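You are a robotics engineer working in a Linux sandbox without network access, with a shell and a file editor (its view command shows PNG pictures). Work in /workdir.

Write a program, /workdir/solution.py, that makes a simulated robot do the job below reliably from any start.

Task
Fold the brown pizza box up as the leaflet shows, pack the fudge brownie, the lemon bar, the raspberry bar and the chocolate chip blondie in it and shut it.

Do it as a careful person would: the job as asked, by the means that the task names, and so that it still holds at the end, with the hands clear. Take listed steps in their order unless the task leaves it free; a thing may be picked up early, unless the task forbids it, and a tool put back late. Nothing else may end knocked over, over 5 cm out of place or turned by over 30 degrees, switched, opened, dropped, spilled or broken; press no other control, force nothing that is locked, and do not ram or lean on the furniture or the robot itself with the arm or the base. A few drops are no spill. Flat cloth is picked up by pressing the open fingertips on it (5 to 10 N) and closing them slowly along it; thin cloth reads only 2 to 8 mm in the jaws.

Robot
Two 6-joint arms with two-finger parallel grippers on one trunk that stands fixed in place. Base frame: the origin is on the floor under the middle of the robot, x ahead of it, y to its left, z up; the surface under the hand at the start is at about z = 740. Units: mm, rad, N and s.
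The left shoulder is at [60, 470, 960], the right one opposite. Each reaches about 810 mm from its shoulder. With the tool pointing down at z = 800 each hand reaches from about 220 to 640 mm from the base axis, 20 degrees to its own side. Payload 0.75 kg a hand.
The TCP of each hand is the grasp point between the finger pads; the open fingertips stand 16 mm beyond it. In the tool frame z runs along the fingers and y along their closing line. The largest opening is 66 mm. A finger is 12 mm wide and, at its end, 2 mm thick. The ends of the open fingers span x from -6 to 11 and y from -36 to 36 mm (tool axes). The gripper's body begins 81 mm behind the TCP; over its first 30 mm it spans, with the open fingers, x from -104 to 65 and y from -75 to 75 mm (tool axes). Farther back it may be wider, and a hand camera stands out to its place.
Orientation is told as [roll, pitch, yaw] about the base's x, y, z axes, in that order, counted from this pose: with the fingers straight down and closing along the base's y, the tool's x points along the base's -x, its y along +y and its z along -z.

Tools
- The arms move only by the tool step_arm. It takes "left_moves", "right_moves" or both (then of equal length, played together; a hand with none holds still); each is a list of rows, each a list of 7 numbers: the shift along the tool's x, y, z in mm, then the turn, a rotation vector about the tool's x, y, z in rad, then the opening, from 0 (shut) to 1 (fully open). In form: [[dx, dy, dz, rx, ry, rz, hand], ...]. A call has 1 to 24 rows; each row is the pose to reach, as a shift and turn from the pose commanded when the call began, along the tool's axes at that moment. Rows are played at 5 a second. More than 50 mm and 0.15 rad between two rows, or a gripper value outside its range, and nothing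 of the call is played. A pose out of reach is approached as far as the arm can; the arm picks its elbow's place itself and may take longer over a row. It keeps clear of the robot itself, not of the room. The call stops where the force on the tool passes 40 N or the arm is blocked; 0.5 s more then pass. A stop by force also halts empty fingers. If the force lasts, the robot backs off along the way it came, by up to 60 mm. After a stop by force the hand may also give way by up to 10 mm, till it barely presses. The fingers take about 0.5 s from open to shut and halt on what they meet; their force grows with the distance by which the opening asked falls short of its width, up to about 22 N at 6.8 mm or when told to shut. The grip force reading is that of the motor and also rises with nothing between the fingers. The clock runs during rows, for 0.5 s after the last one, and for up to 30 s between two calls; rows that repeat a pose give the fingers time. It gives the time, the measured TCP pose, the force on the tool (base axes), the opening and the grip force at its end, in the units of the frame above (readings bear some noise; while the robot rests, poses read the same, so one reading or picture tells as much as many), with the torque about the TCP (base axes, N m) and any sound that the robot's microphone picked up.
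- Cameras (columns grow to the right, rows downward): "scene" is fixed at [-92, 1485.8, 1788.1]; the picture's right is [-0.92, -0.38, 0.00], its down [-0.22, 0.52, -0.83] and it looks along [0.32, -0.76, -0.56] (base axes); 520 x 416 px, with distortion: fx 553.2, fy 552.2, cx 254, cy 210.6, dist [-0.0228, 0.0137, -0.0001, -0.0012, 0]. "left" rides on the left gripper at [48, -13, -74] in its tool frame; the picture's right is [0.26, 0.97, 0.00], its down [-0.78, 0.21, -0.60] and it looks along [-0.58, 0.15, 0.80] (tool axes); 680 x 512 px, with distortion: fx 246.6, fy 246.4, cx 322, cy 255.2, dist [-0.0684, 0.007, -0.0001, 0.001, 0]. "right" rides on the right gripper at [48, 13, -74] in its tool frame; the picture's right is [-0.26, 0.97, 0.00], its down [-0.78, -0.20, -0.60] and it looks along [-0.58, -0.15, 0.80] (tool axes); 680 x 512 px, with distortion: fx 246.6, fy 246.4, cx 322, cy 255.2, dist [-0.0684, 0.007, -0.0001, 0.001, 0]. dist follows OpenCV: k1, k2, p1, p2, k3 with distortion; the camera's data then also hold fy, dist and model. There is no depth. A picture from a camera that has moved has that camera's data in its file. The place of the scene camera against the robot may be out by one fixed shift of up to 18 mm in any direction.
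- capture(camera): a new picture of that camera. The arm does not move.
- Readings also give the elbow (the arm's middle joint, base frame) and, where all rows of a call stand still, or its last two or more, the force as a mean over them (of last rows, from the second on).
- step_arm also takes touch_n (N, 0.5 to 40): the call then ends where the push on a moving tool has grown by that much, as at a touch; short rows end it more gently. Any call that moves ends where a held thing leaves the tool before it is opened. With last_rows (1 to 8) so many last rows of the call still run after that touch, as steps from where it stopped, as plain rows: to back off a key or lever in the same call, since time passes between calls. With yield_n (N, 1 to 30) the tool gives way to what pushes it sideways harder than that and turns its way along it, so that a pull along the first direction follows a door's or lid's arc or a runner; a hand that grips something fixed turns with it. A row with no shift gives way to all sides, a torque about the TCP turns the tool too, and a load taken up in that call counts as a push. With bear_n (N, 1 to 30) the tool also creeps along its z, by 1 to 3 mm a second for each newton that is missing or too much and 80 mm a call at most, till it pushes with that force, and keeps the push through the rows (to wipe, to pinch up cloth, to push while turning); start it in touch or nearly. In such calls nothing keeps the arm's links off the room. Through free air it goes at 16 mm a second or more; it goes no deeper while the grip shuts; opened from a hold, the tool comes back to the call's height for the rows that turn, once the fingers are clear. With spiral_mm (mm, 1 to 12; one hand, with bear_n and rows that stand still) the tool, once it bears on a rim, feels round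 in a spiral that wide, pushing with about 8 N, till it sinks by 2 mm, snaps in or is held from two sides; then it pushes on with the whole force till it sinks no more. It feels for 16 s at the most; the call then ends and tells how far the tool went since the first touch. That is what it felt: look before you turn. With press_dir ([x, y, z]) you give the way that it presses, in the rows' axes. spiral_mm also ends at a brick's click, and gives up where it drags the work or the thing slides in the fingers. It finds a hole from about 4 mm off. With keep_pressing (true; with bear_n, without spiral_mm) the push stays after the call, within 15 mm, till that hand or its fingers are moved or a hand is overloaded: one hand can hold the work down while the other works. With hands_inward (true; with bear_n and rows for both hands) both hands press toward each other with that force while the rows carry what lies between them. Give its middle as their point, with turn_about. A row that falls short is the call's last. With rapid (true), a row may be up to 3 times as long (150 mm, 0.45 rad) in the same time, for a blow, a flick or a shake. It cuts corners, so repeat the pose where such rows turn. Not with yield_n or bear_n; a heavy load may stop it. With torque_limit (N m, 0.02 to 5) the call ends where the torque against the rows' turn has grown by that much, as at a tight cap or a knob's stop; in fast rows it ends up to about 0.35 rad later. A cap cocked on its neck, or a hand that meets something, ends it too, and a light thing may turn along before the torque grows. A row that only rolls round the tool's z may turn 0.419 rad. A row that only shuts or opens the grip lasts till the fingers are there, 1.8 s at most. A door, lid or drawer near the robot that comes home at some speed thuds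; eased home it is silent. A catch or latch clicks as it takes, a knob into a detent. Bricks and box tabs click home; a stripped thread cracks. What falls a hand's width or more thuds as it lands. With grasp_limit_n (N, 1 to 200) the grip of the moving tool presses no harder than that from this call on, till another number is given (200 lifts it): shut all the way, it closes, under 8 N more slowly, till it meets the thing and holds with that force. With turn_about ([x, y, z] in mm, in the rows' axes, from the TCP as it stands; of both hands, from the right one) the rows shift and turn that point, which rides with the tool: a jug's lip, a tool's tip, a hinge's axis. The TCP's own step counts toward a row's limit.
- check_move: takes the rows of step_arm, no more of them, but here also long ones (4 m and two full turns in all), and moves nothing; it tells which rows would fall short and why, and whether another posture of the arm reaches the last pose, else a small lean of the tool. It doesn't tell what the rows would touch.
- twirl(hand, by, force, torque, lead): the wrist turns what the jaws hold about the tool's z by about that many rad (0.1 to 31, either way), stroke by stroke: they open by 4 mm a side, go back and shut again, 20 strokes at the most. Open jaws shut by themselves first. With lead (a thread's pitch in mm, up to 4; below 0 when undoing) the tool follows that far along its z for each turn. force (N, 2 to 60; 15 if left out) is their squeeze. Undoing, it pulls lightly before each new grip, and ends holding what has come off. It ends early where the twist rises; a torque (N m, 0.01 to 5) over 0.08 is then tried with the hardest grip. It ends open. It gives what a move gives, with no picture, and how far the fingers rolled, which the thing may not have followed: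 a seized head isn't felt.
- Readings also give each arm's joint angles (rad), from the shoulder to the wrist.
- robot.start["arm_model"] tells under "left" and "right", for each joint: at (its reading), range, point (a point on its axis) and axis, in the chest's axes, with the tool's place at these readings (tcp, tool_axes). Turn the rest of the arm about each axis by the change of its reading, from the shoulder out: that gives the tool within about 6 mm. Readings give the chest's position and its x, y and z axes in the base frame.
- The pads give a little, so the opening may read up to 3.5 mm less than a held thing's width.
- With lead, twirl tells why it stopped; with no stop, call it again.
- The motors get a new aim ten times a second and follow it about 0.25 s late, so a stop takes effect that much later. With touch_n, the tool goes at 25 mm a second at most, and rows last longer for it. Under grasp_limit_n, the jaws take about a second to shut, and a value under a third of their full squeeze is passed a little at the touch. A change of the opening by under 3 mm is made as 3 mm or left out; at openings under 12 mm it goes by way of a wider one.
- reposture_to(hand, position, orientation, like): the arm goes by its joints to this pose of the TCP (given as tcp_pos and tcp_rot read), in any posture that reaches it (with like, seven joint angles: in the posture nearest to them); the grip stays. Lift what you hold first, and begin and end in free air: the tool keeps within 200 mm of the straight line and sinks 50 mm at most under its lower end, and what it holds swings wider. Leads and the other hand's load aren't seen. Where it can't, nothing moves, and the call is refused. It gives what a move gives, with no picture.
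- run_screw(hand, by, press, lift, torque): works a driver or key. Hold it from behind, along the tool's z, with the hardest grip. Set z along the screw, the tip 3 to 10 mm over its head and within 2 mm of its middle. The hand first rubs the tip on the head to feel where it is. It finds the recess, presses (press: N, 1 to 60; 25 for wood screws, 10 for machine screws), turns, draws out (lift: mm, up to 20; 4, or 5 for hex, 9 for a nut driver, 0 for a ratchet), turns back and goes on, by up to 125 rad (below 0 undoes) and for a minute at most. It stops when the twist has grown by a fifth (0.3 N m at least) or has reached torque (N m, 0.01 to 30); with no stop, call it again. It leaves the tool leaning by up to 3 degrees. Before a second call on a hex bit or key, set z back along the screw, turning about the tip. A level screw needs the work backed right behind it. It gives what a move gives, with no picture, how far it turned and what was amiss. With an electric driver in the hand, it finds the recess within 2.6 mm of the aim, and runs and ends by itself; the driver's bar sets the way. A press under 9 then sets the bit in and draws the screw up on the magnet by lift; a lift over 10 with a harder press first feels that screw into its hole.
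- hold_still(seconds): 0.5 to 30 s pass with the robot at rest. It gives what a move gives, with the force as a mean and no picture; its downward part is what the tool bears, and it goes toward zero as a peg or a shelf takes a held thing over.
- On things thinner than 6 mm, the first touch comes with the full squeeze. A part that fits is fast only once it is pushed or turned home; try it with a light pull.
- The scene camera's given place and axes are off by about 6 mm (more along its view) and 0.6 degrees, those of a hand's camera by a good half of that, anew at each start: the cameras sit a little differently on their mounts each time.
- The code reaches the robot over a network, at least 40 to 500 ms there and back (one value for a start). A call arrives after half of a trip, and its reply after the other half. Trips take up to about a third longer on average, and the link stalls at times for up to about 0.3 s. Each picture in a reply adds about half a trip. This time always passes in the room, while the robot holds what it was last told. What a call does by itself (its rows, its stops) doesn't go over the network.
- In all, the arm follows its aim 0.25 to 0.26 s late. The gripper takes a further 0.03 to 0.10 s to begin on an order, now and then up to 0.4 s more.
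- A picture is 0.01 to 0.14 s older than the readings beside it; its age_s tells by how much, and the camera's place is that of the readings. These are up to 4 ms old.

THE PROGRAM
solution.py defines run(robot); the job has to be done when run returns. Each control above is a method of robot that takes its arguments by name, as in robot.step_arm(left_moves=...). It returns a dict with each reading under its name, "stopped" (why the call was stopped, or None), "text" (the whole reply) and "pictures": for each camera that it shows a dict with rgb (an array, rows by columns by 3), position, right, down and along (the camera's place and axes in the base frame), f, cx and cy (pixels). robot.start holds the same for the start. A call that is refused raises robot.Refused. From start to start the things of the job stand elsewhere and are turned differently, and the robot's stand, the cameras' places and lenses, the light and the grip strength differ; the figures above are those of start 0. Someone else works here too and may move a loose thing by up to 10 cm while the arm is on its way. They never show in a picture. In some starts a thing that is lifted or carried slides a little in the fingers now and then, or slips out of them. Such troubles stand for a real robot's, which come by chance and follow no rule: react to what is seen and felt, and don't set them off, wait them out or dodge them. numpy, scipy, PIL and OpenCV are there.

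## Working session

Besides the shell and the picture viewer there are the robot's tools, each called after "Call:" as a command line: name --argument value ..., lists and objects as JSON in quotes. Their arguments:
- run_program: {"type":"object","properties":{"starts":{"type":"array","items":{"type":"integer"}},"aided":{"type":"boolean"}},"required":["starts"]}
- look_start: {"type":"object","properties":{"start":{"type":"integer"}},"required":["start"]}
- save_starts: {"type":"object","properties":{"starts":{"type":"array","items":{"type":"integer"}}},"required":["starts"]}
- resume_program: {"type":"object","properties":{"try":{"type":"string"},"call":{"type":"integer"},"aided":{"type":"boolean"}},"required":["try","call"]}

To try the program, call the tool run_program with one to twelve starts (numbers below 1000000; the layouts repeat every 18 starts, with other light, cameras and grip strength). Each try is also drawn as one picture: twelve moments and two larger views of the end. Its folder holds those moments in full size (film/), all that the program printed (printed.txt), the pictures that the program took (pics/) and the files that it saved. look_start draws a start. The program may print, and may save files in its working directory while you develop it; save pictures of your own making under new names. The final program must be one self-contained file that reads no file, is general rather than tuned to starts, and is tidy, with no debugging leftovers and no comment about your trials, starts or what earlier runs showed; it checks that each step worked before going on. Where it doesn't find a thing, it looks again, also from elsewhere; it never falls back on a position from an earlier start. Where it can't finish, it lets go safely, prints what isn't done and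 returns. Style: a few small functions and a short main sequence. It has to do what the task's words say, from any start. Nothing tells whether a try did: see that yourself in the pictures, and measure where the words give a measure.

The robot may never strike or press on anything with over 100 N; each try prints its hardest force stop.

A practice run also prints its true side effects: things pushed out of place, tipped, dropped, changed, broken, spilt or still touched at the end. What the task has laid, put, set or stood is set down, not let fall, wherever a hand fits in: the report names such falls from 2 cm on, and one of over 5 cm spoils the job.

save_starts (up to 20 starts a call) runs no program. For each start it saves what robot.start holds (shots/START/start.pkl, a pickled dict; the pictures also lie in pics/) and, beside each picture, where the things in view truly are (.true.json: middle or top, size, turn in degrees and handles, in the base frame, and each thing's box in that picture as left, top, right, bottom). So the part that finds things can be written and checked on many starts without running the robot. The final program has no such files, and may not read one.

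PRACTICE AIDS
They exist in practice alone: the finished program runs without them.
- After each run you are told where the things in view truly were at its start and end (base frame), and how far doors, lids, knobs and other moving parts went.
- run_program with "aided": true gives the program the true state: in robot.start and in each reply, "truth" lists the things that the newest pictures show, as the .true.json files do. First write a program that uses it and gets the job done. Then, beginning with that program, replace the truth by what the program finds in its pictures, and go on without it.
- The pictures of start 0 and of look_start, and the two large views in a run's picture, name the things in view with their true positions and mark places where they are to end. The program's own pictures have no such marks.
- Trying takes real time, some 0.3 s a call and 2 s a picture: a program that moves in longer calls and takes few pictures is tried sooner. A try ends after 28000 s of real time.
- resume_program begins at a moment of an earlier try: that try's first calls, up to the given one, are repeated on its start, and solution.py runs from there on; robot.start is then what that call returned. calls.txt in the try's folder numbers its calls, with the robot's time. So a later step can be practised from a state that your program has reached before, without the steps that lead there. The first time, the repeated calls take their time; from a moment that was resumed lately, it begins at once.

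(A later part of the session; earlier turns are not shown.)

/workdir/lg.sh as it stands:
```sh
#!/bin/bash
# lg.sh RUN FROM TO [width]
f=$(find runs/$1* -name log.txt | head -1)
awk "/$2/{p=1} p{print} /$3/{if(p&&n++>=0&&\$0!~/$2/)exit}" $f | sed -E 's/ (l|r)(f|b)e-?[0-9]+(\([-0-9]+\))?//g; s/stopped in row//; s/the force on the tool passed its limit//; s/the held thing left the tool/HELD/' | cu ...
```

```bash
cd /workdir && cat src/box.py src/view.py src/dev.py
```

```text
# ---------------------------------------------------------------- finding the box
TABLE = 740.0
EVERY_EDGE = np.ones(len(BLANK.owner), bool)


def on_table(x, y, yaw):
    return pose([x, y, TABLE], turn(Z, yaw))


def slide_to_fit(views, base, angles, span, swing):
    """Shift and turn the box on the table till card is where it should be and table is round it."""
    frames = BLANK.frames(base, angles)
    card = placed(frames, BLANK.face_owner, BLANK.face)
    around = xf(base, np.mgrid[-200:201:20, -270:440:20, 0:1].reshape(3, -1).T)
    tests = []
    for view in views:
        bare = around[np.isinf(BLANK.hits(frames, view.T[:3, 3], around).min(0))]
        tests.append((view, cv2.GaussianBlur((view.card - 0.5) * view.clear, (0, 0), 2.5),
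                      xf(inv(base), np.r_[card, bare]), np.r_[np.ones(len(card)), -np.ones(len(bare))]))

    def score(B):
        return sum(view.read(image, view.pixels(xf(B, points))) @ signs for view, image, points, signs in tests)

    count = 4 if span > 60 else 2
    step = np.array([span, span, swing]) / count
    while step[0] > 2.5:
        moves = np.mgrid[(slice(-count, count + 1),) * 3].reshape(3, -1).T * step
        base = max((base @ pose([x, y, 0], turn(Z, yaw)) for x, y, yaw in moves), key=score)
        step, count = step / 2, 2 if step[0] > 12 else 1
    return base


def fit_edges(views, base, angles, expected, spread, slack, reaches, chosen=EVERY_EDGE):
    """Refine the box's pose and creases on its edges; also how sure that is, and what share of them is found."""
    start, prior = base, 1 / np.r_[slack, spread] ** 2
    for reach in reaches:
        frames = BLANK.frames(base, angles)
        pivots = np.r_[[base[:3, 3]] * 3, placed(frames, np.arange(len(angles)), BLANK.hinge)]
        pins = np.radians(np.r_[base[:3, :3].T, placed(frames, np.arange(len(angles)), BLANK.axis, 0)])
        found = []
        for view in views:
            index, point, normal, outline, miss, strength = view.matches(frames, angles, chosen, reach)
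            slope = np.stack([((view.pixels(point + 0.1 * e) - view.pixels(point)) * normal).sum(1) * 10
                              for e in (X, Y, Z)], 1)
            turning = np.einsum('nkj,nj->nk', np.cross(pins, point[:, None] - pivots), slope)
            turning[:, 3:] *= BLANK.moves[:, BLANK.owner[index]].T
            found.append((np.c_[slope @ base[:3, :3], turning], miss, strength > 0.3, outline))
        J, miss, good, outline = map(np.concatenate, zip(*found))
        noise, change = np.where(outline, 1.15, 2.8), np.zeros(len(prior))
        for _ in range(3):
            weight = good / noise ** 2 / (1 + ((miss - J @ change) / (noise * (0.2 * reach + 0.3))) ** 2)
            sureness = J.T * weight @ J + np.diag(prior)
            pull = np.r_[offset(inv(base) @ start), expected - angles] * prior
            change = np.linalg.solve(sureness, J.T @ (weight * miss) + pull)
        base, angles = base @ nudged(change[:6]), angles + change[6:]
    return base, angles, sureness, (good & outline & (abs(miss) < 1.2)).sum() / max(outline.sum(), 80)


def scan_crease(views, base, angles, k, expected, spread):
    """The angle of crease k at which the panels that it carries best match the pictures."""
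    def score(angle):
        tried = np.where(np.arange(len(angles)) == k, angle, angles)
        frames = BLANK.frames(base, tried)
        total = -2 * ((angle - expected) / spread) ** 2
        for view in views:
            _, _, pixel, normal, outline = view.edges(frames, tried, BLANK.moves[k, BLANK.owner])
            total += (view.strength(pixel, normal, outline, 2)[1].max(1) - 0.36) @ (1 + outline) + view.cover(frames) / 150
        return total

    lowest = -50 if 'ear' in BLANK.names[k] else -3
    return max(np.arange(max(expected - 2.5 * spread, lowest), min(expected + 2.5 * spread, 130), 2.5), key=score)


class Box:
    """What is known of the box: the pose of its floor and the angle of each crease."""

    def __init__(self):
        self.base = self.spot = on_table(430, 220, 0)
        self.room = None
        self.angles, self.spread = np.zeros(len(BLANK.names)), np.full(len(BLANK.names), 0.2)

    def __getitem__(self, name):
        return self.angles[BLANK.names.index(name)]

    @property
    def yaw(self):
        return heading(self.base[:3, 0])

    @property
    def drift(self):
        """How far the box has slid from the spot that it was put at."""
        return norm((self.base - self.spot)[:3, 3])

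    def point(self, *local):
        return xf(self.base, local)

    def expect(self, name, angle=None, spread=8):
        k = BLANK.names.index(name)
        self.angles[k], self.spread[k] = self.angles[k] if angle is None else angle, spread

    def fit(self, views, span, swing, spread):
        """The box as pictures show it this near to where it was: (share of its edges found, pose, angles, their spread)."""
        slack, open_ = [30, 30, 0.6, 0.15, 0.15, 10], np.flatnonzero(spread > 6)
        base = slide_to_fit(views, on_table(*self.base[:2, 3], self.yaw), self.angles, span, swing)
        settled = ~BLANK.moves[open_].any(0)[BLANK.owner]
        base, angles, _, _ = fit_edges(views, base, self.angles, self.angles, spread, slack, (10, 5, 3), settled)
        for k in 2 * sorted(open_, key=lambda k: -spread[k]):
            angles[k] = scan_crease(views, base, angles, k, self.angles[k], spread[k])
        base, angles, sureness, share = fit_edges(views, base, angles, self.angles, spread, slack, (5, 3, 2, 2))
        return share, base, angles, np.hypot(np.sqrt(np.diag(inv(sureness)))[6:], np.where(spread > 0.3, 3, 0))

    def locate(self, views):
        """Update from pictures, if the box is found in them. Where they fit badly, more may have changed."""
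        self.before = self.base, self.angles.copy(), self.spread.copy()  #D
        doubt = np.where(self.spread > 0.3, np.maximum(self.spread, 16), self.spread)
        best = self.fit(views, 24, 8, self.spread)
        self.share = best[0]; self.alt = ''  #D
        for wider in ((130, 40, self.spread), (24, 8, doubt)):
            if best[0] < 0.7:
                best = max(best, self.fit(views, *wider), key=lambda fit: fit[0] + 0.08 * (fit is best))
                self.alt += f'>{best[0]:.2f}'  #D
        if best[0] > 0.55:
            _, self.base, self.angles, self.spread = best
        return best[0] > 0.55


# ---------------------------------------------------------------- pictures
BLANK = Blank()
FINGERS = [np.array([(-2, -0.42), (-0.27, -0.35), (-0.26, -0.2), (-0.73, 0.75), (-1.3, 1.5), (-2, 1.5)]),
           np.array([(0.33, -0.2), (1.05, 0.13), (2, 0.2), (2, 1.5), (0.7, 1.5), (0.35, 0.8), (0.22, -0.08)])]


def camera_pose(picture):
    return pose(picture['position'], nearest_rotation(np.c_[picture['right'], picture['down'], picture['along']]))


class View:
    """One picture, freed of its distortion, as maps of what matters for finding card."""

    def __init__(self, picture, camera):
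        self.camera = camera
        self.K = np.array([[picture['f'], 0, picture['cx']], [0, picture['f'], picture['cy']], [0, 0, 1.]])
        lens = self.K + np.diag([0, picture['fy'] - picture['f'], 0])
        self.rgb = cv2.undistort(picture['rgb'].astype(np.float32), lens, np.array(picture['dist']), None, self.K)
        self.T = camera_pose(picture)
        pale = (self.rgb.min(2) > 0.72 * self.rgb.max(2)) & (self.rgb[..., 1] > 110)
        self.rgb /= np.median(self.rgb[pale], 0)
        logs = np.log(cv2.GaussianBlur(self.rgb, (0, 0), 0.8) + 0.04)
        self.warm, self.grey, self.blue = logs[..., 0] - logs[..., 2], logs[..., 1], self.rgb[..., 2]
        hue = (logs[..., 0] - logs[..., 1]) / np.maximum(self.warm, 0.05)
        self.card = np.clip((self.warm - 0.2) / 0.2, 0, 1) * (abs(hue - 0.38) < 0.2)
        hidden = cv2.morphologyEx((self.rgb.max(2) < 0.22).astype(np.uint8), cv2.MORPH_OPEN, np.ones((7, 7)))
        for outline in FINGERS if camera != 'scene' else []:
            corners = outline * [1 if camera == 'left' else -1, 1] * self.K[0, 0] + self.K[:2, 2]
            cv2.fillPoly(hidden, [corners.astype(np.int32)], 1)
        self.clear = 1. - cv2.dilate(hidden, np.ones((7, 7)), borderValue=1)
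        self.vote = ((self.card - (self.warm < 0.2)) * self.clear)[::2, ::2]

    def pixels(self, points):
        seen = (points - self.T[:3, 3]) @ self.T[:3, :3]
        return seen[..., :2] / np.maximum(seen[..., 2:], 1) * self.K[0, 0] + self.K[:2, 2]

    def rays(self, pixels):
        flat = (pixels - self.K[:2, 2]) / self.K[0, 0]
        return flat @ self.T[:3, :2].T + self.T[:3, 2]

    @staticmethod
    def read(image, pixels):
        return map_coordinates(image, [pixels[..., 1], pixels[..., 0]], order=1)

    def cover(self, frames):
        """How many pixels of card the box's silhouette covers, less those of the table."""
        mask = np.zeros(self.vote.shape, np.uint8)
        for frame, outline in zip(frames, BLANK.outlines):
            corners = self.pixels(xf(frame, np.c_[outline, np.full(len(outline), CARD / 2)]))
            cv2.fillConvexPoly(mask, (corners.clip(-4000, 4000) * 4).astype(np.int32), 1, shift=3)
        return 4 * self.vote[mask > 0].sum()

    def edges(self, frames, angles, chosen):
        """Of the chosen edge points those in sight: (index, place, pixel, outward normal, against the table?)."""
        index = np.flatnonzero(chosen)
        owner, eye = BLANK.owner[index], self.T[:3, 3]
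        point, out = placed(frames, owner, BLANK.point[index]), placed(frames, owner, BLANK.out[index], 0)
        face, crease = frames[owner, :3, 2], BLANK.crease[index]
        side = unit(np.cross(np.cross(face, out), point - eye))
        side *= np.where((side * out).sum(1) < 0, -1, 1)[:, None]
        pixel = self.pixels(point)
        normal = unit(side @ self.T[:3, :2])
        rim = point + CARD / 2 * np.where(crease[:, None] < 0, np.sign((side * face).sum(1))[:, None] * face, side)
        beyond = eye + self.rays(self.pixels(rim) + 3 * normal)
        outline = np.isinf(BLANK.hits(frames, eye, beyond).min(0))
        covered = (1 - BLANK.hits(frames, eye, point).min(0)) * norm(point - eye, axis=1) > 5
        keep = ~covered & (self.read(self.clear, pixel) > 0.99) & (outline | (crease < 0) | (abs(angles[crease]) > 30))
        keep &= ~outline | (self.read(self.grey, self.pixels(rim) + 7 * normal) > -0.55)
        point = np.where(outline[:, None], rim, point)[keep]
        return index[keep], point, self.pixels(point), normal[keep], outline[keep]

    def strength(self, pixel, normal, outline, reach):
        """How much it looks like the edge (0 to 1) at each half pixel along each normal."""
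        steps = np.arange(-reach - 3, reach + 3.1, 0.5)
        along = np.array([-2.5, 0, 2.5])[:, None, None, None] * (normal @ [[0, 1], [-1, 0]])[:, None]
        line = pixel[:, None] + steps[:, None] * normal[:, None]
        blue, grey = (self.read(image, line + along).mean(0) for image in (self.blue, self.grey))
        warm, clear = self.read(self.warm, line), self.read(self.clear, line)

        def rise(values, half):
            return values[:, 6 + half:values.shape[1] - 6 + half] - values[:, 6 - half:values.shape[1] - 6 - half]

        against = rise(blue, 2).clip(0) / 0.25 * np.clip(-rise(warm, 5) / 0.25, 0, 1)
        shade = sum(abs(rise(np.roll(grey, k, 1), 2)) for k in (-3, -1, 1, 3)) / 4 / 0.12
        value = np.where(outline[:, None], against, shade) * clear[:, 6:-6]
        return steps[6:-6], value / (1 + value)

    def matches(self, frames, angles, chosen, reach):
        """Edge points in sight with the offset (pixels) of the edge found near each, and its strength."""
        index, point, pixel, normal, outline = self.edges(frames, angles, chosen)
        steps, value = self.strength(pixel, normal, outline, reach)
        best = (value * (1 - 0.4 * (steps / reach) ** 2)).argmax(1)
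        top = value[np.arange(len(best)), best]
        peak = (value - 0.75 * top[:, None]).clip(0) * (abs(steps - steps[best, None]) < 2.2)
        return index, point, normal, outline, peak @ steps / (peak.sum(1) + 1e-9), top


import pickle, base64, time
np.set_printoptions(precision=1, suppress=True, linewidth=220)
import builtins
LOG = open('log.txt', 'w')
def print(*a): builtins.print(*a, file=LOG, flush=True)
TRUTH = {}; CALLS = 0; S = {}; CLOCK = [0]; TR = []; OUT = []
TN = {'front wall': 'front', 'wall top': 'top', 'inner wall': 'inner', 'back wall': 'back', 'lid': 'lid', 'lid flap': 'flap', 'left side': 'left', 'right side': 'right'}
class Counted:
    def __init__(s, r): s._r = r; s.start = r.start; s.Refused = r.Refused
    def __getattr__(s, n):
        f = getattr(s._r, n)
        def g(**k):
            global CALLS
            r = f(**k); CALLS += 1; CLOCK[0] = r.get('time_s', CLOCK[0])
            for t in r.get('truth', []):
                m = t['name'].replace('brown pizza box', '').strip() or 'box'; TRUTH[TN.get(m, m.replace('lid wing', 'wing'))] = t
            return r
        return g
def short(n): return ''.join(w[0] for w in n.split()) if ' ' in n else n[:2]
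def extras(r):
    e = [l for l in r['text'].split('\n') if not l.startswith(('left_', 'right_', 'time_s', 'chest', 'left joints', 'right joints', 'stops so far', 'hardest press')) and l]
    if e: flush(); print('   !', CALLS, str(e).replace('the commanded pose is now the measured one', '').replace('(the readings are from after the stop)', '').replace('approached as far as the arm can', '')[:200])
    if 'out of reach' in r['text']:
        OUT.append(1)
        if len(OUT) > 12: raise Trouble('too many out of reach')
def tangles(): return {n: t['now'] for n, t in TRUTH.items() if 'now' in t}
def flush():
    if TR: print('    ', ' '.join(TR)); TR.clear()
def trace(arm, tag):
    a = tangles(); old = S.get('ta', {}); S['ta'] = a
    b = TRUTH.get('box'); p = np.r_[b['centre'][:2], b['yaw'], b['tilt']] if b else np.zeros(4); o = S.get('tp', p); S['tp'] = p
    if norm(p - o) > 3: tag += '<' + ','.join(f'{v:.0f}' for v in p - o) + '>'
    TR.append(f"{tag}[g{arm.gap:.0f} F{arm.force[2]:.0f} " + ','.join(f'{short(n)}{v:.0f}' for n, v in a.items() if abs(v - old.get(n, 0)) > 1.5) + ']')
def compare(box, views, tag=''):
    flush(); b = TRUTH.get('box'); a = tangles(); S['ta'] = a
    if b: S['tp'] = np.r_[b['centre'][:2], b['yaw'], b['tilt']]
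    S['looks'] = S.get('looks', 0) + 1
    pickle.dump(dict(calls=CALLS, T=[(v.camera, v.T) for v in views], before=getattr(box, 'before', None), after=(box.base, box.angles, box.spread), truth=(b, a), gauge=S.get('gauge')), open(f'look_{CALLS:04d}.pkl', 'wb'))
    err = ''
    if b:
        G = S.get('gauge', np.eye(4)) @ box.base; err = f"err {G[:2, 3] - b['centre'][:2]} {heading(G[:3, 0]) - b['yaw']:.1f}" + (f" TILT{b['tilt']}" if b['tilt'] else '')
    print(f'{CALLS} {CLOCK[0]:.0f}s {tag}', box.base[:2, 3].round().astype(int), f'{box.yaw:.0f} sh{box.share:.2f}{box.alt}', err,
          ' '.join(f"{short(n)}{v:.0f}" + (f'({a[n]:.0f})' if n in a and abs(a[n] - v) > 2.5 else '') for n, v in zip(BLANK.names, box.angles) if (abs(v) > 2 or abs(a.get(n, 0)) > 2) and (box.spread[BLANK.names.index(n)] > 0.3 or abs(a.get(n, v) - v) > 4)))
def gauge(box):
    b = TRUTH.get('box')
    if b: S['gauge'] = on_table(*b['centre'][:2], b['yaw']) @ inv(box.base); print('gauge', offset(inv(box.base) @ S['gauge'] @ box.base))
def mark(name):
    flush()
    st = dict(calls=CALLS, S=S, TRUTH=TRUTH, box={**box.__dict__, 'room': box.room and box.room.__dict__}, arms=[{k: (v.__dict__ if isinstance(v, Chain) else v) for k, v in a.__dict__.items() if k not in ('robot', 'other')} for a in (L, R)])
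    pickle.dump(st, open(f'state_{name}.pkl', 'wb')); print('== mark', name, CALLS, f'{CLOCK[0]:.0f}s')
def run(robot):
    global CALLS, L, R, box
    robot = Counted(robot); box = Box()
    if RESUME:
        st = pickle.loads(base64.b64decode(RESUME)); CALLS = st['calls']; S.update(st['S']); TRUTH.update(st['TRUTH']); box.__dict__.update(st['box']); A = []
        if box.room: d = box.room; box.room = Room.__new__(Room); box.room.__dict__.update(d)
        for d in st['arms']:
            a = Arm.__new__(Arm); a.clicks = a.height_trim = 0; a.__dict__.update(d); a.robot = robot; A.append(a)
            for k in ('told', 'true'): c = Chain.__new__(Chain); c.__dict__.update(d[k]); setattr(a, k, c)
        L, R = A
    else: L, R = Arm(robot, 'left'), Arm(robot, 'right')
    L.other, R.other = R, L
    try: main()
    except Trouble as t: flush(); print('TROUBLE', t)
    flush()
def bar_seen(name, middle, yaw, rough, share):
    t = TRUTH.get(name); G = S.get('gauge', np.eye(4)); p = xf(G, middle)
    TR.append(f"{name.split()[-2][:3]}({middle[0]:.0f},{middle[1]:.0f},{yaw:.0f} {rough:.2f}/{share:.2f}" + (f" e{p[0] - t['centre'][0]:.0f},{p[1] - t['centre'][1]:.0f},{(yaw - t['yaw']) % 180 - 90:.0f} z{t['centre'][2]:.0f})" if t else ')'))
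```

```bash
cd /workdir && ./lg.sh 132_start50 "mark fold_lid_flaps" zzzz 330 | head -190 | cut -c1-330
```

```text
== mark fold_lid_flaps 972 1781s
   plan 3.3 725.7 [460. 170.] 0 1
975 1788s  [392 347] -28 sh0.72 err [ 8.4 18.5] 0.6 to90(85) in90(94) fl62 lw90(95) ri88 rw90(94)
     wall<71,-166,21,1>[g3 F-0 ]
988 1811s  [455 163] -6 sh0.75 err [1.6 0.8] 0.9 to90(85) in90(94) fl61 lw93 ri89 rw93
   plan 2.2 14.5 [460. 170.] 0 -1
991 1816s  [456 162] -6 sh0.72 err [ 2.5 -0.5] 1.0 to90(85) in90(94) fl57(63) lw96 ri90 rw95
     wall<4,7,6,0>[g2 F1 ]
1002 1832s  [460 170] -1 sh0.85 err [2.  0.4] 0.8 to90(85) in90(94) fl57(63) le89 lw92(95) ri89 rw93
1005 1836s  [459 169] -1 sh0.84 err [1.4 0.1] 0.8 to90(85) in90(94) fl57(63) le90 lw94 ri89 rw93
     pin[g0 F19 ] lifted[g2 F1 ba66,lbe88,li8]
1023 1880s  [459 172] -1 sh0.89 err [0.2 1.6] 0.6 to90(85) in90(94) ba23 fl57(63) le90 lw95 ri90 rw93
     b60[g0 F-2,li6] b90[g0 F-1,li10] b90[g0 F0 li36] b80[g0 F1,li26] b32[g0 F2,li17,fl72]
1040 1928s  [462 178] -1 sh0.62>0.62>0.62 err [3.2 8.5] 0.7 to90(85) in90(94) ba52(36) li-2(17) fl67(64) le87 lw92 ri88 rw95
== mark raise_lid 1040 1928s
   plan 0.3 20.4 [500. 200.] 5 -1
1043 1938s  [461 172] -1 sh0.70 err [2.2 3.1] 0.5 to90(85) in90(94) ba51(36) li-3(17) fl70(64) le89 lw91(95) ri89 rw97(94)
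     wall<40,28,6,0>[g2 F-0 ]
1054 1954s  [501 198] 5 sh0.84 err [1.7 1.2] 0.2 to90(85) in90(94) ba50(36) li-2(16) fl69(64) le89 lw87(95) ri90 rw96
1066 1971s  [500 198] 5 sh0.71 err [1.2 1.4] 0.2 to90(85) in90(94) ba50(36) li-2(16) fl69(64) lw87(95)
     fud(369,-109,86 0.86/0.77 e5,0,0 z754) lem(443,-119,83 0.81/0.79 e4,1,0 z754) ras(383,0,78 0.86/0.66 e2,0,-2 z754) chi(458,-10,78 0.89/0.87 e3,1,-0 z754) ras(384,1,82 0.91/0.87 e3,1,0 z754) 43.0 grip39.7/2.8[g40 F3 ] carry[g40 F4 ]
1093 2016s  [501 197] 5 sh0.71 err [1.7 0.4] 0.0 to90(85) in90(94) ba50(36) li-2(16) fl69(64) lw87(95)
   pass right chocolate chip blondie 80.0 32 [array([328., 136., 742.]), 60]
     fud(368,-109,82 0.82/0.79 e4,0,-2 z754) lem(442,-119,83 0.82/0.80 e3,1,0 z754) ras(538,175,97 0.89/0.69 e1,1,2 z753) chi(457,-10,80 0.87/0.90 e2,1,1 z754) chi(458,-8,80 0.85/0.80 e3,3,1 z754) 43.9 42.8 43.9 42.8 43.9 42.8 grip40.9/3.5[g41 F3 ] carry[g41 F1 ] chi(327,136,60 0.92/0.89 e4,1,0 z750) 43.9 42.8 43.9 42.8 43.9 42.
1156 2117s  [499 199] 5 sh0.66>0.66>0.66 err [-0.1  1.1] 1.0 to90(85) in90(94) ba50(36) li-2(16) fl69(64) lw87(95)
   pass right fudge brownie 84.0 8 [array([400.,  16., 742.]), 60]
     fud(369,-110,84 0.86/0.80 e5,-1,-1 z754) lem(443,-119,83 0.85/0.78 e4,1,0 z754) ras(536,177,97 0.88/0.65 e-1,3,2 z753) chi(468,163,94 0.85/0.90 e0,2,-0 z753) fud(369,-110,84 0.87/0.89 e5,-1,-0 z754) 43.0 grip39.5/1.7[g40 F2 ] carry[g40 F4 ] fud(397,14,60 0.91/0.90 e3,0,0 z754) 43.0 grip39.5/1.4[g40 F3 ] carry[g40 F3 ]
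1199 2192s  [500 199] 5 sh0.75 err [2.  0.9] 0.9 to90(85) in90(94) ba50(36) li-2(16) fl69(64) lw87(95)
   pass right lemon bar 83.0 8 [array([400.,  16., 742.]), 60]
     fud(529,251,94 0.87/0.85 e1,1,-0 z753) lem(442,-118,83 0.81/0.79 e3,2,0 z754) ras(537,176,94 0.88/0.66 e0,2,-1 z753) chi(476,157,52 0.63/0.57 e9,-4,-43 z753) lem(443,-119,83 0.89/0.87 e4,1,0 z754) 43.5 grip41.2/3.5[g41 F1 ] carry[g41 F5 ] lem(398,13,60 0.92/0.90 e3,-1,0 z754) 43.7 grip41.4/2.7[g41 F2 ] carry[g41 F5 ]
1242 2267s  [500 198] 5 sh0.75 err [2.2 0.3] 1.1 to90(85) in90(94) ba50(36) li-2(16) fl69(64) lw87(95)
     fud(527,251,94 0.86/0.76 e-1,1,-0 z753) lem(460,243,94 0.89/0.85 e-0,2,-0 z753) ras(536,176,94 0.89/0.68 e-1,2,-1 z753) chi(468,163,94 0.87/0.90 e1,2,-0 z753) fud(531,251,94 0.89/0.89 e3,1,-0 z753) 42.8 43.9 43.0 grip40.3/0.9[g40 F3 ] carry[g40 F1 ]
1273 2315s  [499 199] 5 sh0.71 err [1.4 1.2] 0.9 to90(85) in90(94) ba50(36) li-2(16) fl69(64) lw87(95)
     fud(530,244,96 0.82/0.86 e-0,2,0 z753) lem(461,242,94 0.90/0.85 e1,1,-0 z753) ras(536,177,94 0.87/0.66 e-1,3,-0 z753) chi(468,163,94 0.79/0.89 e1,2,-1 z753)
== mark pack_bars 1273 2315s
   plan 7.3 117.3 [490. 180.] -10 -1
1278 2324s  [500 199] 4 sh0.82 err [2.2 1.3] 0.7 to90(85) in90(94) ba50(36) li-2(16) fl69(64) lw87(95)
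     wall<-3,-12,-8,0>[g3 F0 ]
1289 2340s  [494 183] -8 sh0.81 err [2.2 2.4] 0.6 to90(85) in90(94) ba50(36) li-2(16) fl69(64) le90 lw87(94)
   plan 6.8 3.2 [490. 180.] -10 -1
1292 2343s  [493 183] -8 sh0.79 err [1.7 2.4] 0.5 to90(85) in90(94) ba50(36) li-2(16) fl69(64) le90 lw87(94)
     wall[g2 F0 ]
1303 2359s  [493 183] -8 sh0.81 err [1.7 1.9] 0.5 to90(85) in90(94) ba50(36) li-2(16) fl69(64) le89 lw87(94)
   plan 7.0 2.7 [490. 180.] -10 -1
1306 2362s  [493 183] -8 sh0.82 err [1.3 1.6] 0.4 to90(85) in90(94) ba50(36) li-2(16) fl69(64) le90 lw87(94)
     wall[g2 F-2 ]
1317 2378s  [493 182] -8 sh0.82 err [1.8 2.7] 0.1 to90(85) in90(94) ba50(36) li-2(16) fl69(64) le89 lw87(94)
   plan 6.9 1.6 [490. 180.] -10 -1
1320 2381s  [492 181] -8 sh0.81 err [1.2 2.3] 0.0 to90(85) in90(94) ba50(36) li-2(16) fl69(64) le90 lw87(94)
     wall[g2 F2 ]
1331 2396s  [493 182] -8 sh0.80 err [2.3 2.5] 0.1 to90(85) in90(94) ba50(36) li-2(16) fl69(64) le89 lw87(94)
   plan 6.9 1.7 [490. 180.] -10 -1
1334 2399s  [493 182] -8 sh0.80 err [2.1 3.1] 0.2 to90(85) in90(94) ba50(36) li-2(16) fl69(64) le90 lw87(94)
     wall[g2 F-0 ]
1345 2415s  [494 181] -8 sh0.81 err [2.1 2.2] -0.1 to90(85) in90(94) ba50(36) li-2(16) fl69(64) le89 lw87(94)
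   plan 6.9 1.6 [490. 180.] -10 -1
1348 2418s  [493 181] -8 sh0.77 err [1.7 1.9] 0.0 to90(85) in90(94) ba50(36) li-2(16) fl69(64) le90 lw87(94)
     wall[g2 F-2 ]
1359 2434s  [492 182] -9 sh0.81 err [2.6 2.6] 0.8 to90(85) in90(94) ba50(36) li-2(15) fl69(64) le90 lw87(94)
1362 2436s  [492 181] -9 sh0.79 err [2.2 1.8] 0.7 to90(85) in90(94) ba50(36) li-2(15) fl69(64) le90 lw87(94)
     wall[g2 F0 ]
1374 2455s  [493 180] -9 sh0.73 err [1.9 1.2] 0.7 to90(85) in90(94) ba50(36) li-2(15) fl69(64) le88 lw88(94)
== mark ready 1374 2455s
    [(306, (90, 67, 105)), (303, (90, 66, 105)), (301, (90, 67, 55)), (300, (90, 66, 55)), (300, (90, 65, 105)), (299, (90, 68, 105)), (297, (90, 65, 55))]
     s[g57 F2 ba90,lbe90,li54,rbe90] s[g57 F1 li58] s[g57 F1 li60] s[g57 F0 ] tipped[g57 F1 ] caught[g66 F2 li69,fl66] s[g57 F-0 ba89,li71,fl70] s[g57 F-1 fl80] s[g57 F-0 fl83] s[g57 F0 fl86] bent[g54 F1 ] s[g58 F-1 li69,fl103] s[g58 F3 ba90,li67,fl108] s[g58 F2 ] in[g57 F2 ] s[g58 F0 li70] s[g58 F3 ] s[g58 F2 li73] s[g58 F4 li7
1439 2596s  [488 159] -8 sh0.60>0.60>0.60 err [1.  9.5] 0.9 to90(84) in90(95) ba93(83) li52(61) fl49(25) le91 lw88(94)
    [(629, (90, 56, 35)), (615, (90, 56, 10)), (607, (90, 48, 35)), (599, (90, 56, 60)), (595, (90, 48, 10)), (590, (80, 64, 10)), (587, (90, 64, 35))]
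   plan 6.1 12.4 [490. 180.] -10 -1
1444 2607s  [489 156] -9 sh0.63>0.63>0.63 err [2.8 7. ] 0.5 to90(84) in90(95) ba89(83) li56(61) fl22(25) le89 lw88(94)
     wall<-2,8,-1,0>[g10 F17 ba88,li91]
1455 2625s  [492 166] -12 sh0.80 err [1.7 2.1] 0.7 to90(84) in90(95) ba84 li61 fl22 le89 lw88(94)
   plan 7.1 7.3 [490. 180.] -10 -1
1458 2628s  [492 166] -12 sh0.75 err [1.3 2. ] 0.8 to90(84) in90(95) ba83 li62 fl21(24) le90 lw88(94)
     wall[g11 F15 ba88,li91,fl5]
1469 2643s  [493 174] -11 sh0.86 err [2.6 1.3] -0.0 to90(84) in90(95) ba84 li61 fl20 le89 lw88(94)
1472 2646s  [493 175] -11 sh0.80 err [2.1 1.6] -0.0 to90(84) in90(95) ba84 li61 fl20 le89 lw88(94)
     wall[g17 F22 ba88,li91,fl1]
1484 2664s  [491 177] -10 sh0.74 err [-0.5  2.8] 0.7 to90(84) in90(95) ba85 li59(62) fl20(16) le92(89) lw88(94)
== mark ready 1484 2664s
    [(261, (90, 78, 55)), (257, (90, 79, 55)), (255, (90, 80, 55)), (255, (90, 78, 105)), (255, (90, 77, 55)), (253, (90, 81, 55)), (252, (90, 79, 105))]
    [(273, (90, 78, 55)), (270, (90, 79, 55)), (267, (90, 80, 55)), (267, (90, 78, 105)), (266, (90, 77, 55)), (265, (90, 81, 55)), (264, (90, 79, 105))]
    [(277, (90, 78, 55)), (273, (90, 79, 55)), (272, (90, 77, 55)), (271, (90, 80, 55)), (270, (90, 78, 105)), (268, (90, 81, 55)), (268, (90, 79, 105))]
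     s[g57 F1 ba85,li65] s[g57 F-1 li69] s[g57 F-1 ] s[g57 F-1 ] tipped[g57 F-1 ] caught[g66 F1 li76,fl21] s[g57 F-2 ] s[g57 F-1 ] s[g57 F-1 ] s[g57 F-1 ] bent[g54 F2 ] s[g57 F-0 ba90,li78] s[g57 F-0 ] s[g58 F-0 ] in[g57 F3 ] s<-4,-20,1,0>[g57 F1 ba83,li61] s[g57 F-2 ] s[g57 F-3 ] s[g57 F-2 ] tipped<3,16,-1,0>[g57 F-1 li64] caug
   ! 1555 [' 2 (right hand): HELD; ']
     s[g57 F0 li88,fl-6] down[g21 F1 ] off<-7,-24,0,0>[g25 F-2 fl6] press70[g0 F9 ba88,li91,fl2] up[g0 F-2 li82,fl15] press70[g0 F9 li91,fl2] up[g0 F-2 li83,fl15] press71[g0 F8 li91,fl4] up[g0 F-1 li82,fl15] press71[g0 F9 li91,fl3] eased[g0 F-0 fl10]
1587 2860s  [493 160] -9 sh0.79 err [-0.8  3.6] 1.5 to90(84) in90(96) ba87(83) li56(61) fl44(16) le93(89) lw88(94)
    [(596, (90, 48, 35)), (594, (80, 64, 10)), (593, (80, 64, 35)), (585, (90, 48, 10)), (583, (90, 56, 60)), (577, (90, 48, 60)), (569, (80, 64, 60))]
   plan 5.9 14.8 [480. 170.] -5 -1
1592 2868s  [496 161] -10 sh0.74 err [2.7 4.6] 0.6 to90(84) in90(96) ba87(83) li57(61) fl17 le89 lw88(94)
     wall<-7,3,4,0>[g1 F16 ba88,li91]
1603 2884s  [467 173] -5 sh0.72 err [2.3 6.6] 0.3 to90(84) in90(96) ba90(83) li55(62) fl16 le90 lw88(94)
   plan 7.0 9.6 [490. 180.] -10 -1
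1606 2888s  [467 172] -5 sh0.75 err [2.7 6.2] 0.3 to90(84) in90(96) ba89(83) li56(62) fl16 le89 lw88(94)
     wall<16,-3,-3,0>[g17 F25 ba88,li91]
1617 2903s  [486 171] -10 sh0.74 err [2.5 1.9] -0.1 to90(84) in90(96) ba84 li60 fl18(14) le90 lw88(94)
1620 2906s  [486 171] -10 sh0.74 err [2.5 2.2] -0.1 to90(84) in90(96) ba84 li60 fl17(14) le89 lw88(94)
     wall<4,-3,0,0>[g17 F22 ba88,li91,fl-2]
1632 2924s  [485 173] -9 sh0.70>0.70>0.70 err [-0.   2.4] 0.9 to90(84) in90(96) ba84 li60 fl17(12) le91 lw88(94)
== mark ready 1632 2924s
    [(248, (90, 78, 55)), (247, (90, 79, 55)), (244, (90, 80, 55)), (243, (90, 79, 105)), (243, (90, 78, 105)), (242, (90, 81, 55)), (241, (90, 80, 105))]
    [(250, (90, 78, 55)), (247, (90, 79, 55)), (246, (90, 77, 55)), (245, (90, 78, 105)), (244, (90, 80, 55)), (243, (90, 79, 105)), (242, (90, 81, 55))]
    [(238, (90, 76, 55)), (236, (90, 76, 105)), (235, (90, 77, 55)), (234, (90, 77, 105)), (232, (90, 75, 55)), (230, (90, 74, 55)), (229, (90, 78, 55))]
     s[g57 F2 li68] s[g57 F-1 li72] s[g57 F-2 ] s[g57 F-2 li69] tipped[g57 F-2 ] caught[g66 F1 li76,fl17] s[g57 F-1 ] s[g57 F-1 ] s[g57 F-2 ] s[g57 F-1 ] bent[g54 F2 ] s[g57 F-2 ba90,li78] s[g58 F2 ] s[g58 F-0 ] in[g58 F2 ] s<-3,-18,1,0>[g57 F1 ba83,li62] s[g57 F-1 ] s[g57 F-2 ] s[g57 F-2 ] tipped<3,15,-1,0>[g57 F-2 li64] caught
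   ! 1703 [' 2 (right hand): HELD; ']
     s[g57 F0 li88,fl-9] down[g21 F-0 ] off<-5,-17,0,0>[g24 F-2,fl13,rbe90] press70[g0 F11 ba88,li92,fl-9] up[g0 F-2 li84,fl10] press69[g0 F11 li92,fl-10] up[g0 F-2 li84,fl8] press69[g0 F11 li92,fl-11] up[g0 F-2 li84,fl7] press70[g0 F9 li92,fl-4] eased[g0 F-2 ]
1735 3122s  [488 162] -8 sh0.76 err [-1.2  4.6] 1.6 to90(83) in90(96) ba88(83) li57(61) fl52(-0) le94(89) lw88(93)
    [(613, (90, 48, 35)), (606, (80, 64, 10)), (600, (90, 48, 10)), (597, (90, 48, 60)), (589, (80, 64, 35)), (587, (90, 56, 60)), (568, (90, 56, 10))]
Trouble: the lid does not stay shut.
   plan 5.7 9.2 [480. 170.] -5 -1
1746 3137s  [492 163] -9 sh0.70>0.70>0.70 err [2.4 6.1] 0.6 to90(83) in90(96) ba89(83) li49(61) fl30(-0) le89 lw88(93)
     wall<-8,2,4,0>[g10 F16 le92,ba88,li92]
1757 3155s  [483 167] -5 sh0.73 err [1.8 5.6] 0.1 to90(83) in90(96) ba88(83) li51(62) fl31(-5) le90 lw88(93)
1760 3158s  [483 166] -5 sh0.72 err [1.1 4.4] 0.2 to90(83) in90(96) ba87(83) li51(62) fl31(-5) le90 lw88(93)
     wall[g17 F19 ba88,li92,fl-23]
1772 3176s  [481 164] -3 sh0.67>0.67>0.67 err [-0.1  1. ] 0.9 to90(83) in90(96) ba85 li53(62) fl31(-6) le93 lw88(93)
== mark ready 1772 3176s
    [(139, (90, 76, 105)), (136, (90, 75, 105)), (135, (90, 77, 105)), (132, (90, 76, 55)), (131, (90, 74, 105)), (129, (90, 77, 55)), (129, (90, 75, 55))]
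    [(321, (90, 54, 55)), (314, (90, 55, 55)), (303, (90, 54, 105)), (302, (90, 56, 55)), (298, (90, 55, 105)), (293, (90, 56, 105)), (289, (90, 57, 55))]
    [(219, (90, 70, 55)), (218, (90, 70, 105)), (218, (90, 69, 55)), (216, (90, 68, 55)), (214, (90, 69, 105)), (213, (90, 67, 55)), (211, (90, 71, 105))]
     s[g57 F-2 li64] s[g57 F-1 li66] s[g57 F-2 ] s[g57 F-2 ] tipped[g57 F-2 ] caught[g66 F1 ba86,li78,fl-2] s[g57 F-3 ] s[g57 F-2 ] s[g57 F-2 ] s[g57 F-1 ] bent[g54 F2 ] s[g57 F-2 ba90,li77] s[g57 F1 ] s[g58 F1 ] in[g58 F2 ] s<-1,-15,-1,0>[g57 F0 ba83,li61] s[g57 F-0 ] s[g57 F-3 ] s[g57 F-2 ] tipped<1,12,0,0>[g57 F-2 ] caught[g6
1875 3375s  [485 161] -4 sh0.73 err [-0.4 -1. ] 1.1 to90(82) in90(97) ba82 li62 fl68(-15) le94 lw88(93)
    [(579, (80, 56, 35)), (577, (80, 56, 60)), (575, (70, 72, 10)), (566, (80, 56, 10)), (562, (70, 64, 60)), (562, (70, 64, 35)), (560, (90, 48, 60))]
   plan 5.7 5.5 [480. 170.] -5 -1
1880 3383s  [488 164] -5 sh0.74 err [2.4 2.4] 0.7 to90(82) in90(97) ba84 li49(61) fl37(-15) le91 lw88(93)
     wall[g15 F12 ba88,li93,fl-43]
1891 3399s  [480 172] -4 sh0.76 err [2.4 3.4] 0.7 to90(82) in90(97) ba86 li50(63) fl34(-22) le89 lw88(93)
   plan 7.2 1.7 [490. 180.] -10 -1
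1894 3402s  [480 171] -4 sh0.77 err [2.3 3. ] 0.7 to90(82) in90(97) ba85 li50(63) fl34(-22) le89 lw88(93)
     wall<9,1,0,0>[g22 F23 le92,ba88,li93,fl-52]
1905 3417s  [490 182] -5 sh0.83 err [2.3 1.8] 0.4 to90(82) in90(97) ba84 li51(63) fl34(-22) le91 lw88(93)
   plan 6.3 4.2 [490. 180.] -10 -1
1908 3420s  [490 182] -5 sh0.79 err [2.4 1.5] 0.4 to90(82) in90(97) ba84 li52(63) fl33(-22) le91 lw88(93)
     wall<4,-2,1,0>[g21 F22 ba88,li93,fl-52]
1919 3435s  [493 182] -5 sh0.84 err [1.6 1.9] 0.6 to90(82) in90(97) ba84 li52(63) fl34(-22) le91 lw88(93)
   plan 6.3 6.8 [490. 180.] -10 -1
1922 3438s  [493 182] -5 sh0.80 err [1.7 1.9] 0.5 to90(82) in90(97) ba84 li52(63) fl33(-22) le91 lw88(93)
     wall<3,-2,0,0>[g22 F18 ba88,li93,fl-52]
1933 3453s  [492 184] -5 sh0.83 err [1.3 2.1] 0.4 to90(82) in90(97) ba84 li52(64) fl34(-22) le91 lw88(93)
   plan 6.3 6.8 [490. 180.] -10 -1
1936 3456s  [492 184] -5 sh0.79 err [1.5 1.9] 0.4 to90(82) in90(97) ba84 li52(64) fl33(-22) le91 lw88(93)
     wall<3,-2,0,0>[g21 F22 ba88,li93,fl-53]
1947 3472s  [495 183] -5 sh0.87 err [2.1 1.1] -0.2 to90(82) in90(97) ba84 li52(64) fl33(-22) le91 lw88(93)
   plan 6.3 6.2 [490. 180.] -10 -1
1950 3475s  [495 184] -5 sh0.79 err [1.9 2.2] -0.1 to90(82) in90(97) ba84 li52(64) fl33(-22) le91 lw88(93)
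     wall<4,-2,0,0>[g20 F15 ba88,li93,fl-53]
1961 3490s  [494 187] -5 sh0.87 err [2.6 1.6] -0.2 to90(82) in90(97) ba85 li52(64) fl33(-22) le90 lw88(93)
1964 3492s  [494 187] -4 sh0.78 err [1.8 1.7] -0.1 to90(82) in90(97) ba84 li52(64) fl32(-22) le91 lw88(93)
     wall<3,-1,0,0>[g21 F20 ba88,li93,fl-48]
1976 3510s  [491 189] -3 sh0.65>0.65>0.65 err [1.3 1.3] 0.9 to90(82) in90(97) ba84 li52(64) fl32(-22) le91 lw88(93)
== mark ready 1976 3510s
    [(231, (90, 69, 55)), (230, (90, 68, 55)), (229, (90, 70, 105)), (229, (90, 70, 55)), (229, (90, 69, 105)), (228, (90, 67, 55)), (226, (90, 68, 105))]
     s[g57 F0 ] s[g57 F-0 li67] s[g57 F-1 ] s[g57 F-3 ] tipped[g57 F-2 ] caught[g66 F1 ba86,li80,fl-17] s[g57 F-2 ] s[g57 F-1 ] s[g57 F-2 ] s[g57 F-2 ] bent[g54 F2 ] s[g57 F-2 ba90] s[g57 F0 ] s[g58 F0 ] in[g58 F2 ] s[g58 F-0 li80] s[g58 F2 li82] s[g58 F0 ] s[g58 F1 ] s[g58 F4 li86] s[g58 F5 li88] down[g24 F3 ] off[g23 F-2 ]
Trouble: the right hand cannot reach [487. 105. 807.].
   plan 6.2 16.4 [490. 180.] -10 -1
2022 3590s  [495 191] -4 sh0.75 err [1.7 2.3] 0.1 to90(82) in90(97) ba84 li53(63) fl60(-13) le91 lw88(93)
     wall<3,-3,0,0>[g22 F24 ba88,li93,fl-54]
2033 3605s  [495 187] -3 sh0.49>0.81 err [2.4 1.2] 0.6 to90(82) in90(97) ba84 li53(64) fl67(-22) le91 lw88(93)
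   plan 6.5 20.7 [490. 180.] -10 -1
2036 3609s  [494 188] -3 sh0.73 err [1.4 2.1] 0.7 to90(82) in90(97) ba84 li53(64) fl69(-22) le91 lw88(93)
     wall<4,-2,1,0>[g21 F28 ba88,li94,fl-54]
2047 3625s  [498 188] -2 sh0.81 err [1.8 1.6] 0.2 to90(82) in90(97) ba84 li53(64) fl70(-22) le90 lw88(93)
   plan 6.7 29.0 [490. 180.] -10 -1
2050 3628s  [498 188] -2 sh0.77 err [1.8 1.9] 0.2 to90(82) in90(97) ba84 li52(64) fl70(-22) le91 lw88(93)
     wall<3,-1,0,0>[g18 F15 ba88,li93,fl-51]
2061 3643s  [498 189] -2 sh0.83 err [1.7 1.2] 0.4 to90(82) in90(97) ba84 li53(64) fl70(-22) le90 lw88(93)
   plan 6.6 31.9 [490. 180.] -10 -1
2064 3646s  [499 190] -2 sh0.79 err [1.7 1.9] 0.5 to90(82) in90(97) ba84 li52(64) fl70(-22) le90 lw88(93)
     wall<3,-2,1,0>[g16 F15 ba88,li94,fl-53]
2075 3662s  [500 190] -2 sh0.82 err [2.4 1.5] 0.4 to90(82) in90(97) ba84 li52(64) fl69(-22) le90 lw88(93)
   plan 6.6 35.8 [490. 180.] -10 -1
2078 3665s  [500 190] -2 sh0.76 err [2.2 1.6] 0.4 to90(82) in90(97) ba84 li52(64) fl69(-22) le90 lw88(93)
     wall<4,-2,1,0>[g13 F15 ba88,li94,fl-56]
2089 3681s  [506 191] -1 sh0.80 err [2.2 1.6] 0.1 to90(82) in90(97) ba85 li52(64) fl68(-22) le90 lw88(93)
   plan 6.7 54.5 [490. 180.] -10 -1
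2092 3684s  [505 191] -1 sh0.76 err [1.4 1.8] 0.1 to90(82) in90(97) ba84 li52(64) fl68(-22) le91 lw88(93)
     wall<3,-2,0,0>[g10 F13 ba88,li93,fl-49]
2103 3700s  [501 193] -1 sh0.77 err [2.3 1.9] -0.2 to90(82) in90(97) ba84 li53(64) fl67(-22) le89 lw88(93) rw96(92)
2106 3702s  [501 193] -0 sh0.74 err [2.  2.1] -0.2 to90(82) in90(97) ba84 li53(64) fl68(-22) le89 lw88(93) rw96(92)
     wall<4,-2,0,0>[g22 F20 le92,ba88,li93,fl-48]
2118 3720s  [497 191] -0 sh0.66>0.66>0.84 err [ 0.1 -2.2] 0.1 to90(82) in90(97) ba81 li66 fl70(-22) le92 lw88(93) rw96(92)
== mark ready 2118 3720s
Trouble: the right hand cannot reach [496.  78. 797.].
```

```bash
cd /workdir && awk '/mark ready 1374/{p=1} p{print} /mark ready 1484/{exit}' runs/132_start50/log.txt | sed -E 's/ ?(l|r)(f|b)e-?[0-9]+(\([-0-9]+\))?,?//g' | head -6 | cut -c1-1500; echo; for d in runs/132_start*; do echo $d; grep -h -o "s\[g57[^=]*eased[^ ]* [^ ]* [^ ]*" $d/log.txt | head -1 | sed -E 's/ ?(l|r)(f|b)e-?[0-9]+(\([-0-9]+\))?,?//g' | sed -E 's/.*(caught.*)/\1/' | sed -E 's/s\[g[0-9]+ //g; s/\] /;/g' | cut -c1-600; done
```

```text
== mark ready 1374 2455s
    [(306, (90, 67, 105)), (303, (90, 66, 105)), (301, (90, 67, 55)), (300, (90, 66, 55)), (300, (90, 65, 105)), (299, (90, 68, 105)), (297, (90, 65, 55))]
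     s[g57 F2 ba90,li54,] s[g57 F1 li58] s[g57 F1 li60] s[g57 F0 ] tipped[g57 F1 ] caught[g66 F2 li69,fl66] s[g57 F-0 ba89,li71,fl70] s[g57 F-1 fl80] s[g57 F-0 fl83] s[g57 F0 fl86] bent[g54 F1 ] s[g58 F-1 li69,fl103] s[g58 F3 ba90,li67,fl108] s[g58 F2 ] in[g57 F2 ] s[g58 F0 li70] s[g58 F3 ] s[g58 F2 li73] s[g58 F4 li75] s[g58 F5 li77] s[g58 F1 li80,fl104] down[g21 F5 ] off<-11,-35,0,1>[g22 F-7 ba87,li82,fl100] press73[g0 F9 ba90,li88,fl27] up[g0 F-2 ba87,li81,fl47] press71[g0 F9 li91,fl13] up[g0 F-2 li81,fl31] press71[g0 F10 li91,fl9] up[g0 F-1 li81,fl29] press71[g0 F7 li91,fl10] eased[g0 F-1 li89,fl22]
1439 2596s  [488 159] -8 sh0.60>0.60>0.60 err [1.  9.5] 0.9 to90(84) in90(95) ba93(83) li52(61) fl49(25) le91 lw88(94)
    [(629, (90, 56, 35)), (615, (90, 56, 10)), (607, (90, 48, 35)), (599, (90, 56, 60)), (595, (90, 48, 10)), (590, (80, 64, 10)), (587, (90, 64, 35))]
   plan 6.1 12.4 [490. 180.] -10 -1

runs/132_start27
caught[g66 F2 li68;F-1 fl74;F-1 fl81;F-1 fl85;F0 li66,fl93;bent[g54 F3 ;F1 ba90,fl106;F1 ;F2 ;in[g57 F2 ;F1 li68;F3 li70;F4 li72;F5 ;F5 li76;F1 li78;down[g23 F3 ;off[g23 F-3 li82,fl95;press63[g0 F6 li91,fl89;eased[g0 F-3 ]
runs/132_start36
caught[g66 F-0 li72;F-1 fl77;F0 fl82;F1 fl87;F-0 fl91;bent[g57 F3 ;F3 li68,ba88,fl103;F3 ba90,fl108;F6 ;in[g57 F2 ;F3 li70;F0 li72;F4 li73;F3 li75;F14 li78;F16 li82;down[g22 F-3 ;off[g25 F-3 li92,fl89;press62[g0 F7 ;eased[g0 F-3 ]
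runs/132_start38
caught[g66 F3 li68,fl65;F0 fl74;F0 fl80;F-0 fl86;F-0 li66,fl94;bent[g54 F2 ;F2 fl106;F2 ;F6 ;in[g57 F2 ;F9 li70,fl110;F9 li72,fl112;F7 li75;F5 li78;F7 li80;F8 li82,fl109;down[g22 F-6 ;off[g25 F-2 li92,fl89;press62[g0 F4 ;eased[g0 F-3 ]
runs/132_start40
caught[g66 F2 ;F-1 fl72;F0 fl78;F0 ba88,li73,fl80;F1 fl85;bent[g57 F1 ;F-0 li76,fl98;F1 ba90,li71,fl112;F0 fl115;in[g57 F1 ;F-1 fl112;F4 ;F2 li74;F10 li76;F14 li78;F18 li82,fl112;down[g23 F-5 ;off[g25 F-2 li92,fl89;press62[g0 F8 ;eased[g0 F-2 ]
runs/132_start43
caught[g66 F2 li70;F-2 ;F-1 li73,ba88,fl73;F-1 fl77;F-3 li76,fl80;bent[g54 F3 ;F-3 fl98;F-2 li71,ba90,fl113;F2 ;in[g57 F1 ;F-1 fl111;F2 ;F-0 ;F10 ;F14 li77;F19 li82,fl111;down[g22 F-3 ;off[g25 F-4 li92,fl89;press61[g0 F6 ;eased[g0 F-2 ]
runs/132_start45
caught[g66 F1 li67;F-1 fl74;F-2 fl80;F-0 fl84;F-1 fl88;bent[g54 F2 ;F-0 li66,fl105;F-0 fl107;F0 ;in[g57 F2 ;F0 li69;F3 li71;F3 ;F6 li74;F7 li76;F10 li77;down[g23 F7 ;off<-1,-5,-1,0>[g23 F-3 li85,ba87,fl92;press62[g0 F5 li94,fl86;eased[g0 F-3 ]
runs/132_start48
caught[g66 F2 li68;F-1 fl72;F-2 fl77;F-1 fl82;F-1 fl87;bent[g54 F2 ;F-0 li67,fl106;F0 fl108;F2 ;in[g57 F2 ;F1 li70;F4 ;F3 li73;F7 li75;F9 li77;F4 li81;down[g23 F3 ;off[g23 F-3 li84,fl94;press62[g0 F6 li93,fl87;eased[g0 F-3 ]
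runs/132_start49
caught[g66 F2 li68;F-1 fl72;F-2 fl79;F-2 fl84;F-0 fl91;bent[g54 F2 ;F1 fl104;F2 fl109;F1 ;in[g57 F2 ;F5 li70;F6 li72;F9 li74;F6 ;F11 li79;F9 li81,fl110;down[g23 F2 ;off[g26 F-2 ba88,li90,fl90;press62[g0 F4 li94,fl86;eased[g0 F-2 ]
runs/132_start50
caught[g66 F2 li69,fl66;F-0 ba89,li71,fl70;F-1 fl80;F-0 fl83;F0 fl86;bent[g54 F1 ;F-1 li69,fl103;F3 ba90,li67,fl108;F2 ;in[g57 F2 ;F0 li70;F3 ;F2 li73;F4 li75;F5 li77;F1 li80,fl104;down[g21 F5 ;off<-11,-35,0,1>[g22 F-7 ba87,li82,fl100;press73[g0 F9 ba90,li88,fl27;up[g0 F-2 ba87,li81,fl47;press71[g0 F9 li91,fl13;up[g0 F-2 li81,fl31;press71[g0 F10 li91,fl9;up[g0 F-1 li81,fl29;press71[g0 F7 li91,fl10;eased[g0 F-1 li89,fl22]
runs/132_start51
caught[g66 F1 ;F-2 ba86,li74,fl67;F-3 fl72;F-2 fl77;F-2 fl84;bent[g57 F2 ;F-3 fl99;F-0 ba90,li68,fl108;F-1 ;in[g57 F2 ;F-2 ;F4 ;F7 li72;F6 ;F11 li76;F18 li81,fl111;down[g23 F-1 ;off[g23 F-2 li92,fl89;press62[g0 F6 ;eased[g0 F-2 ]
runs/132_start52
caught[g66 F2 li68,fl68;F-1 li70,ba88,fl75;F-0 fl80;F-0 fl85;F0 fl87;bent[g54 F2 ;F2 li64,ba90,fl107;F5 ;F5 ;in[g57 F2 ;F9 li70,fl112;F8 li72;F8 li75;F8 li78;F13 li80;F13 li82;down[g23 F-4 ;off[g26 F-3 li92,fl89;press62[g0 F6 ;eased[g0 F-2 ]
runs/132_start53
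caught[g66 F3 li68;F-2 fl74;F-2 fl81;F-1 fl85;F-2 fl88;bent[g54 F2 ;F-0 li66,fl105;F-0 fl108;F2 ;in[g57 F2 ;F1 li69;F6 li71;F7 li73;F6 li75;F10 li78;F6 li80;down[g23 F2 ;off[g23 F-4 li86,ba89,fl92;press62[g0 F7 li93,fl86;eased[g0 F-3 ]
```

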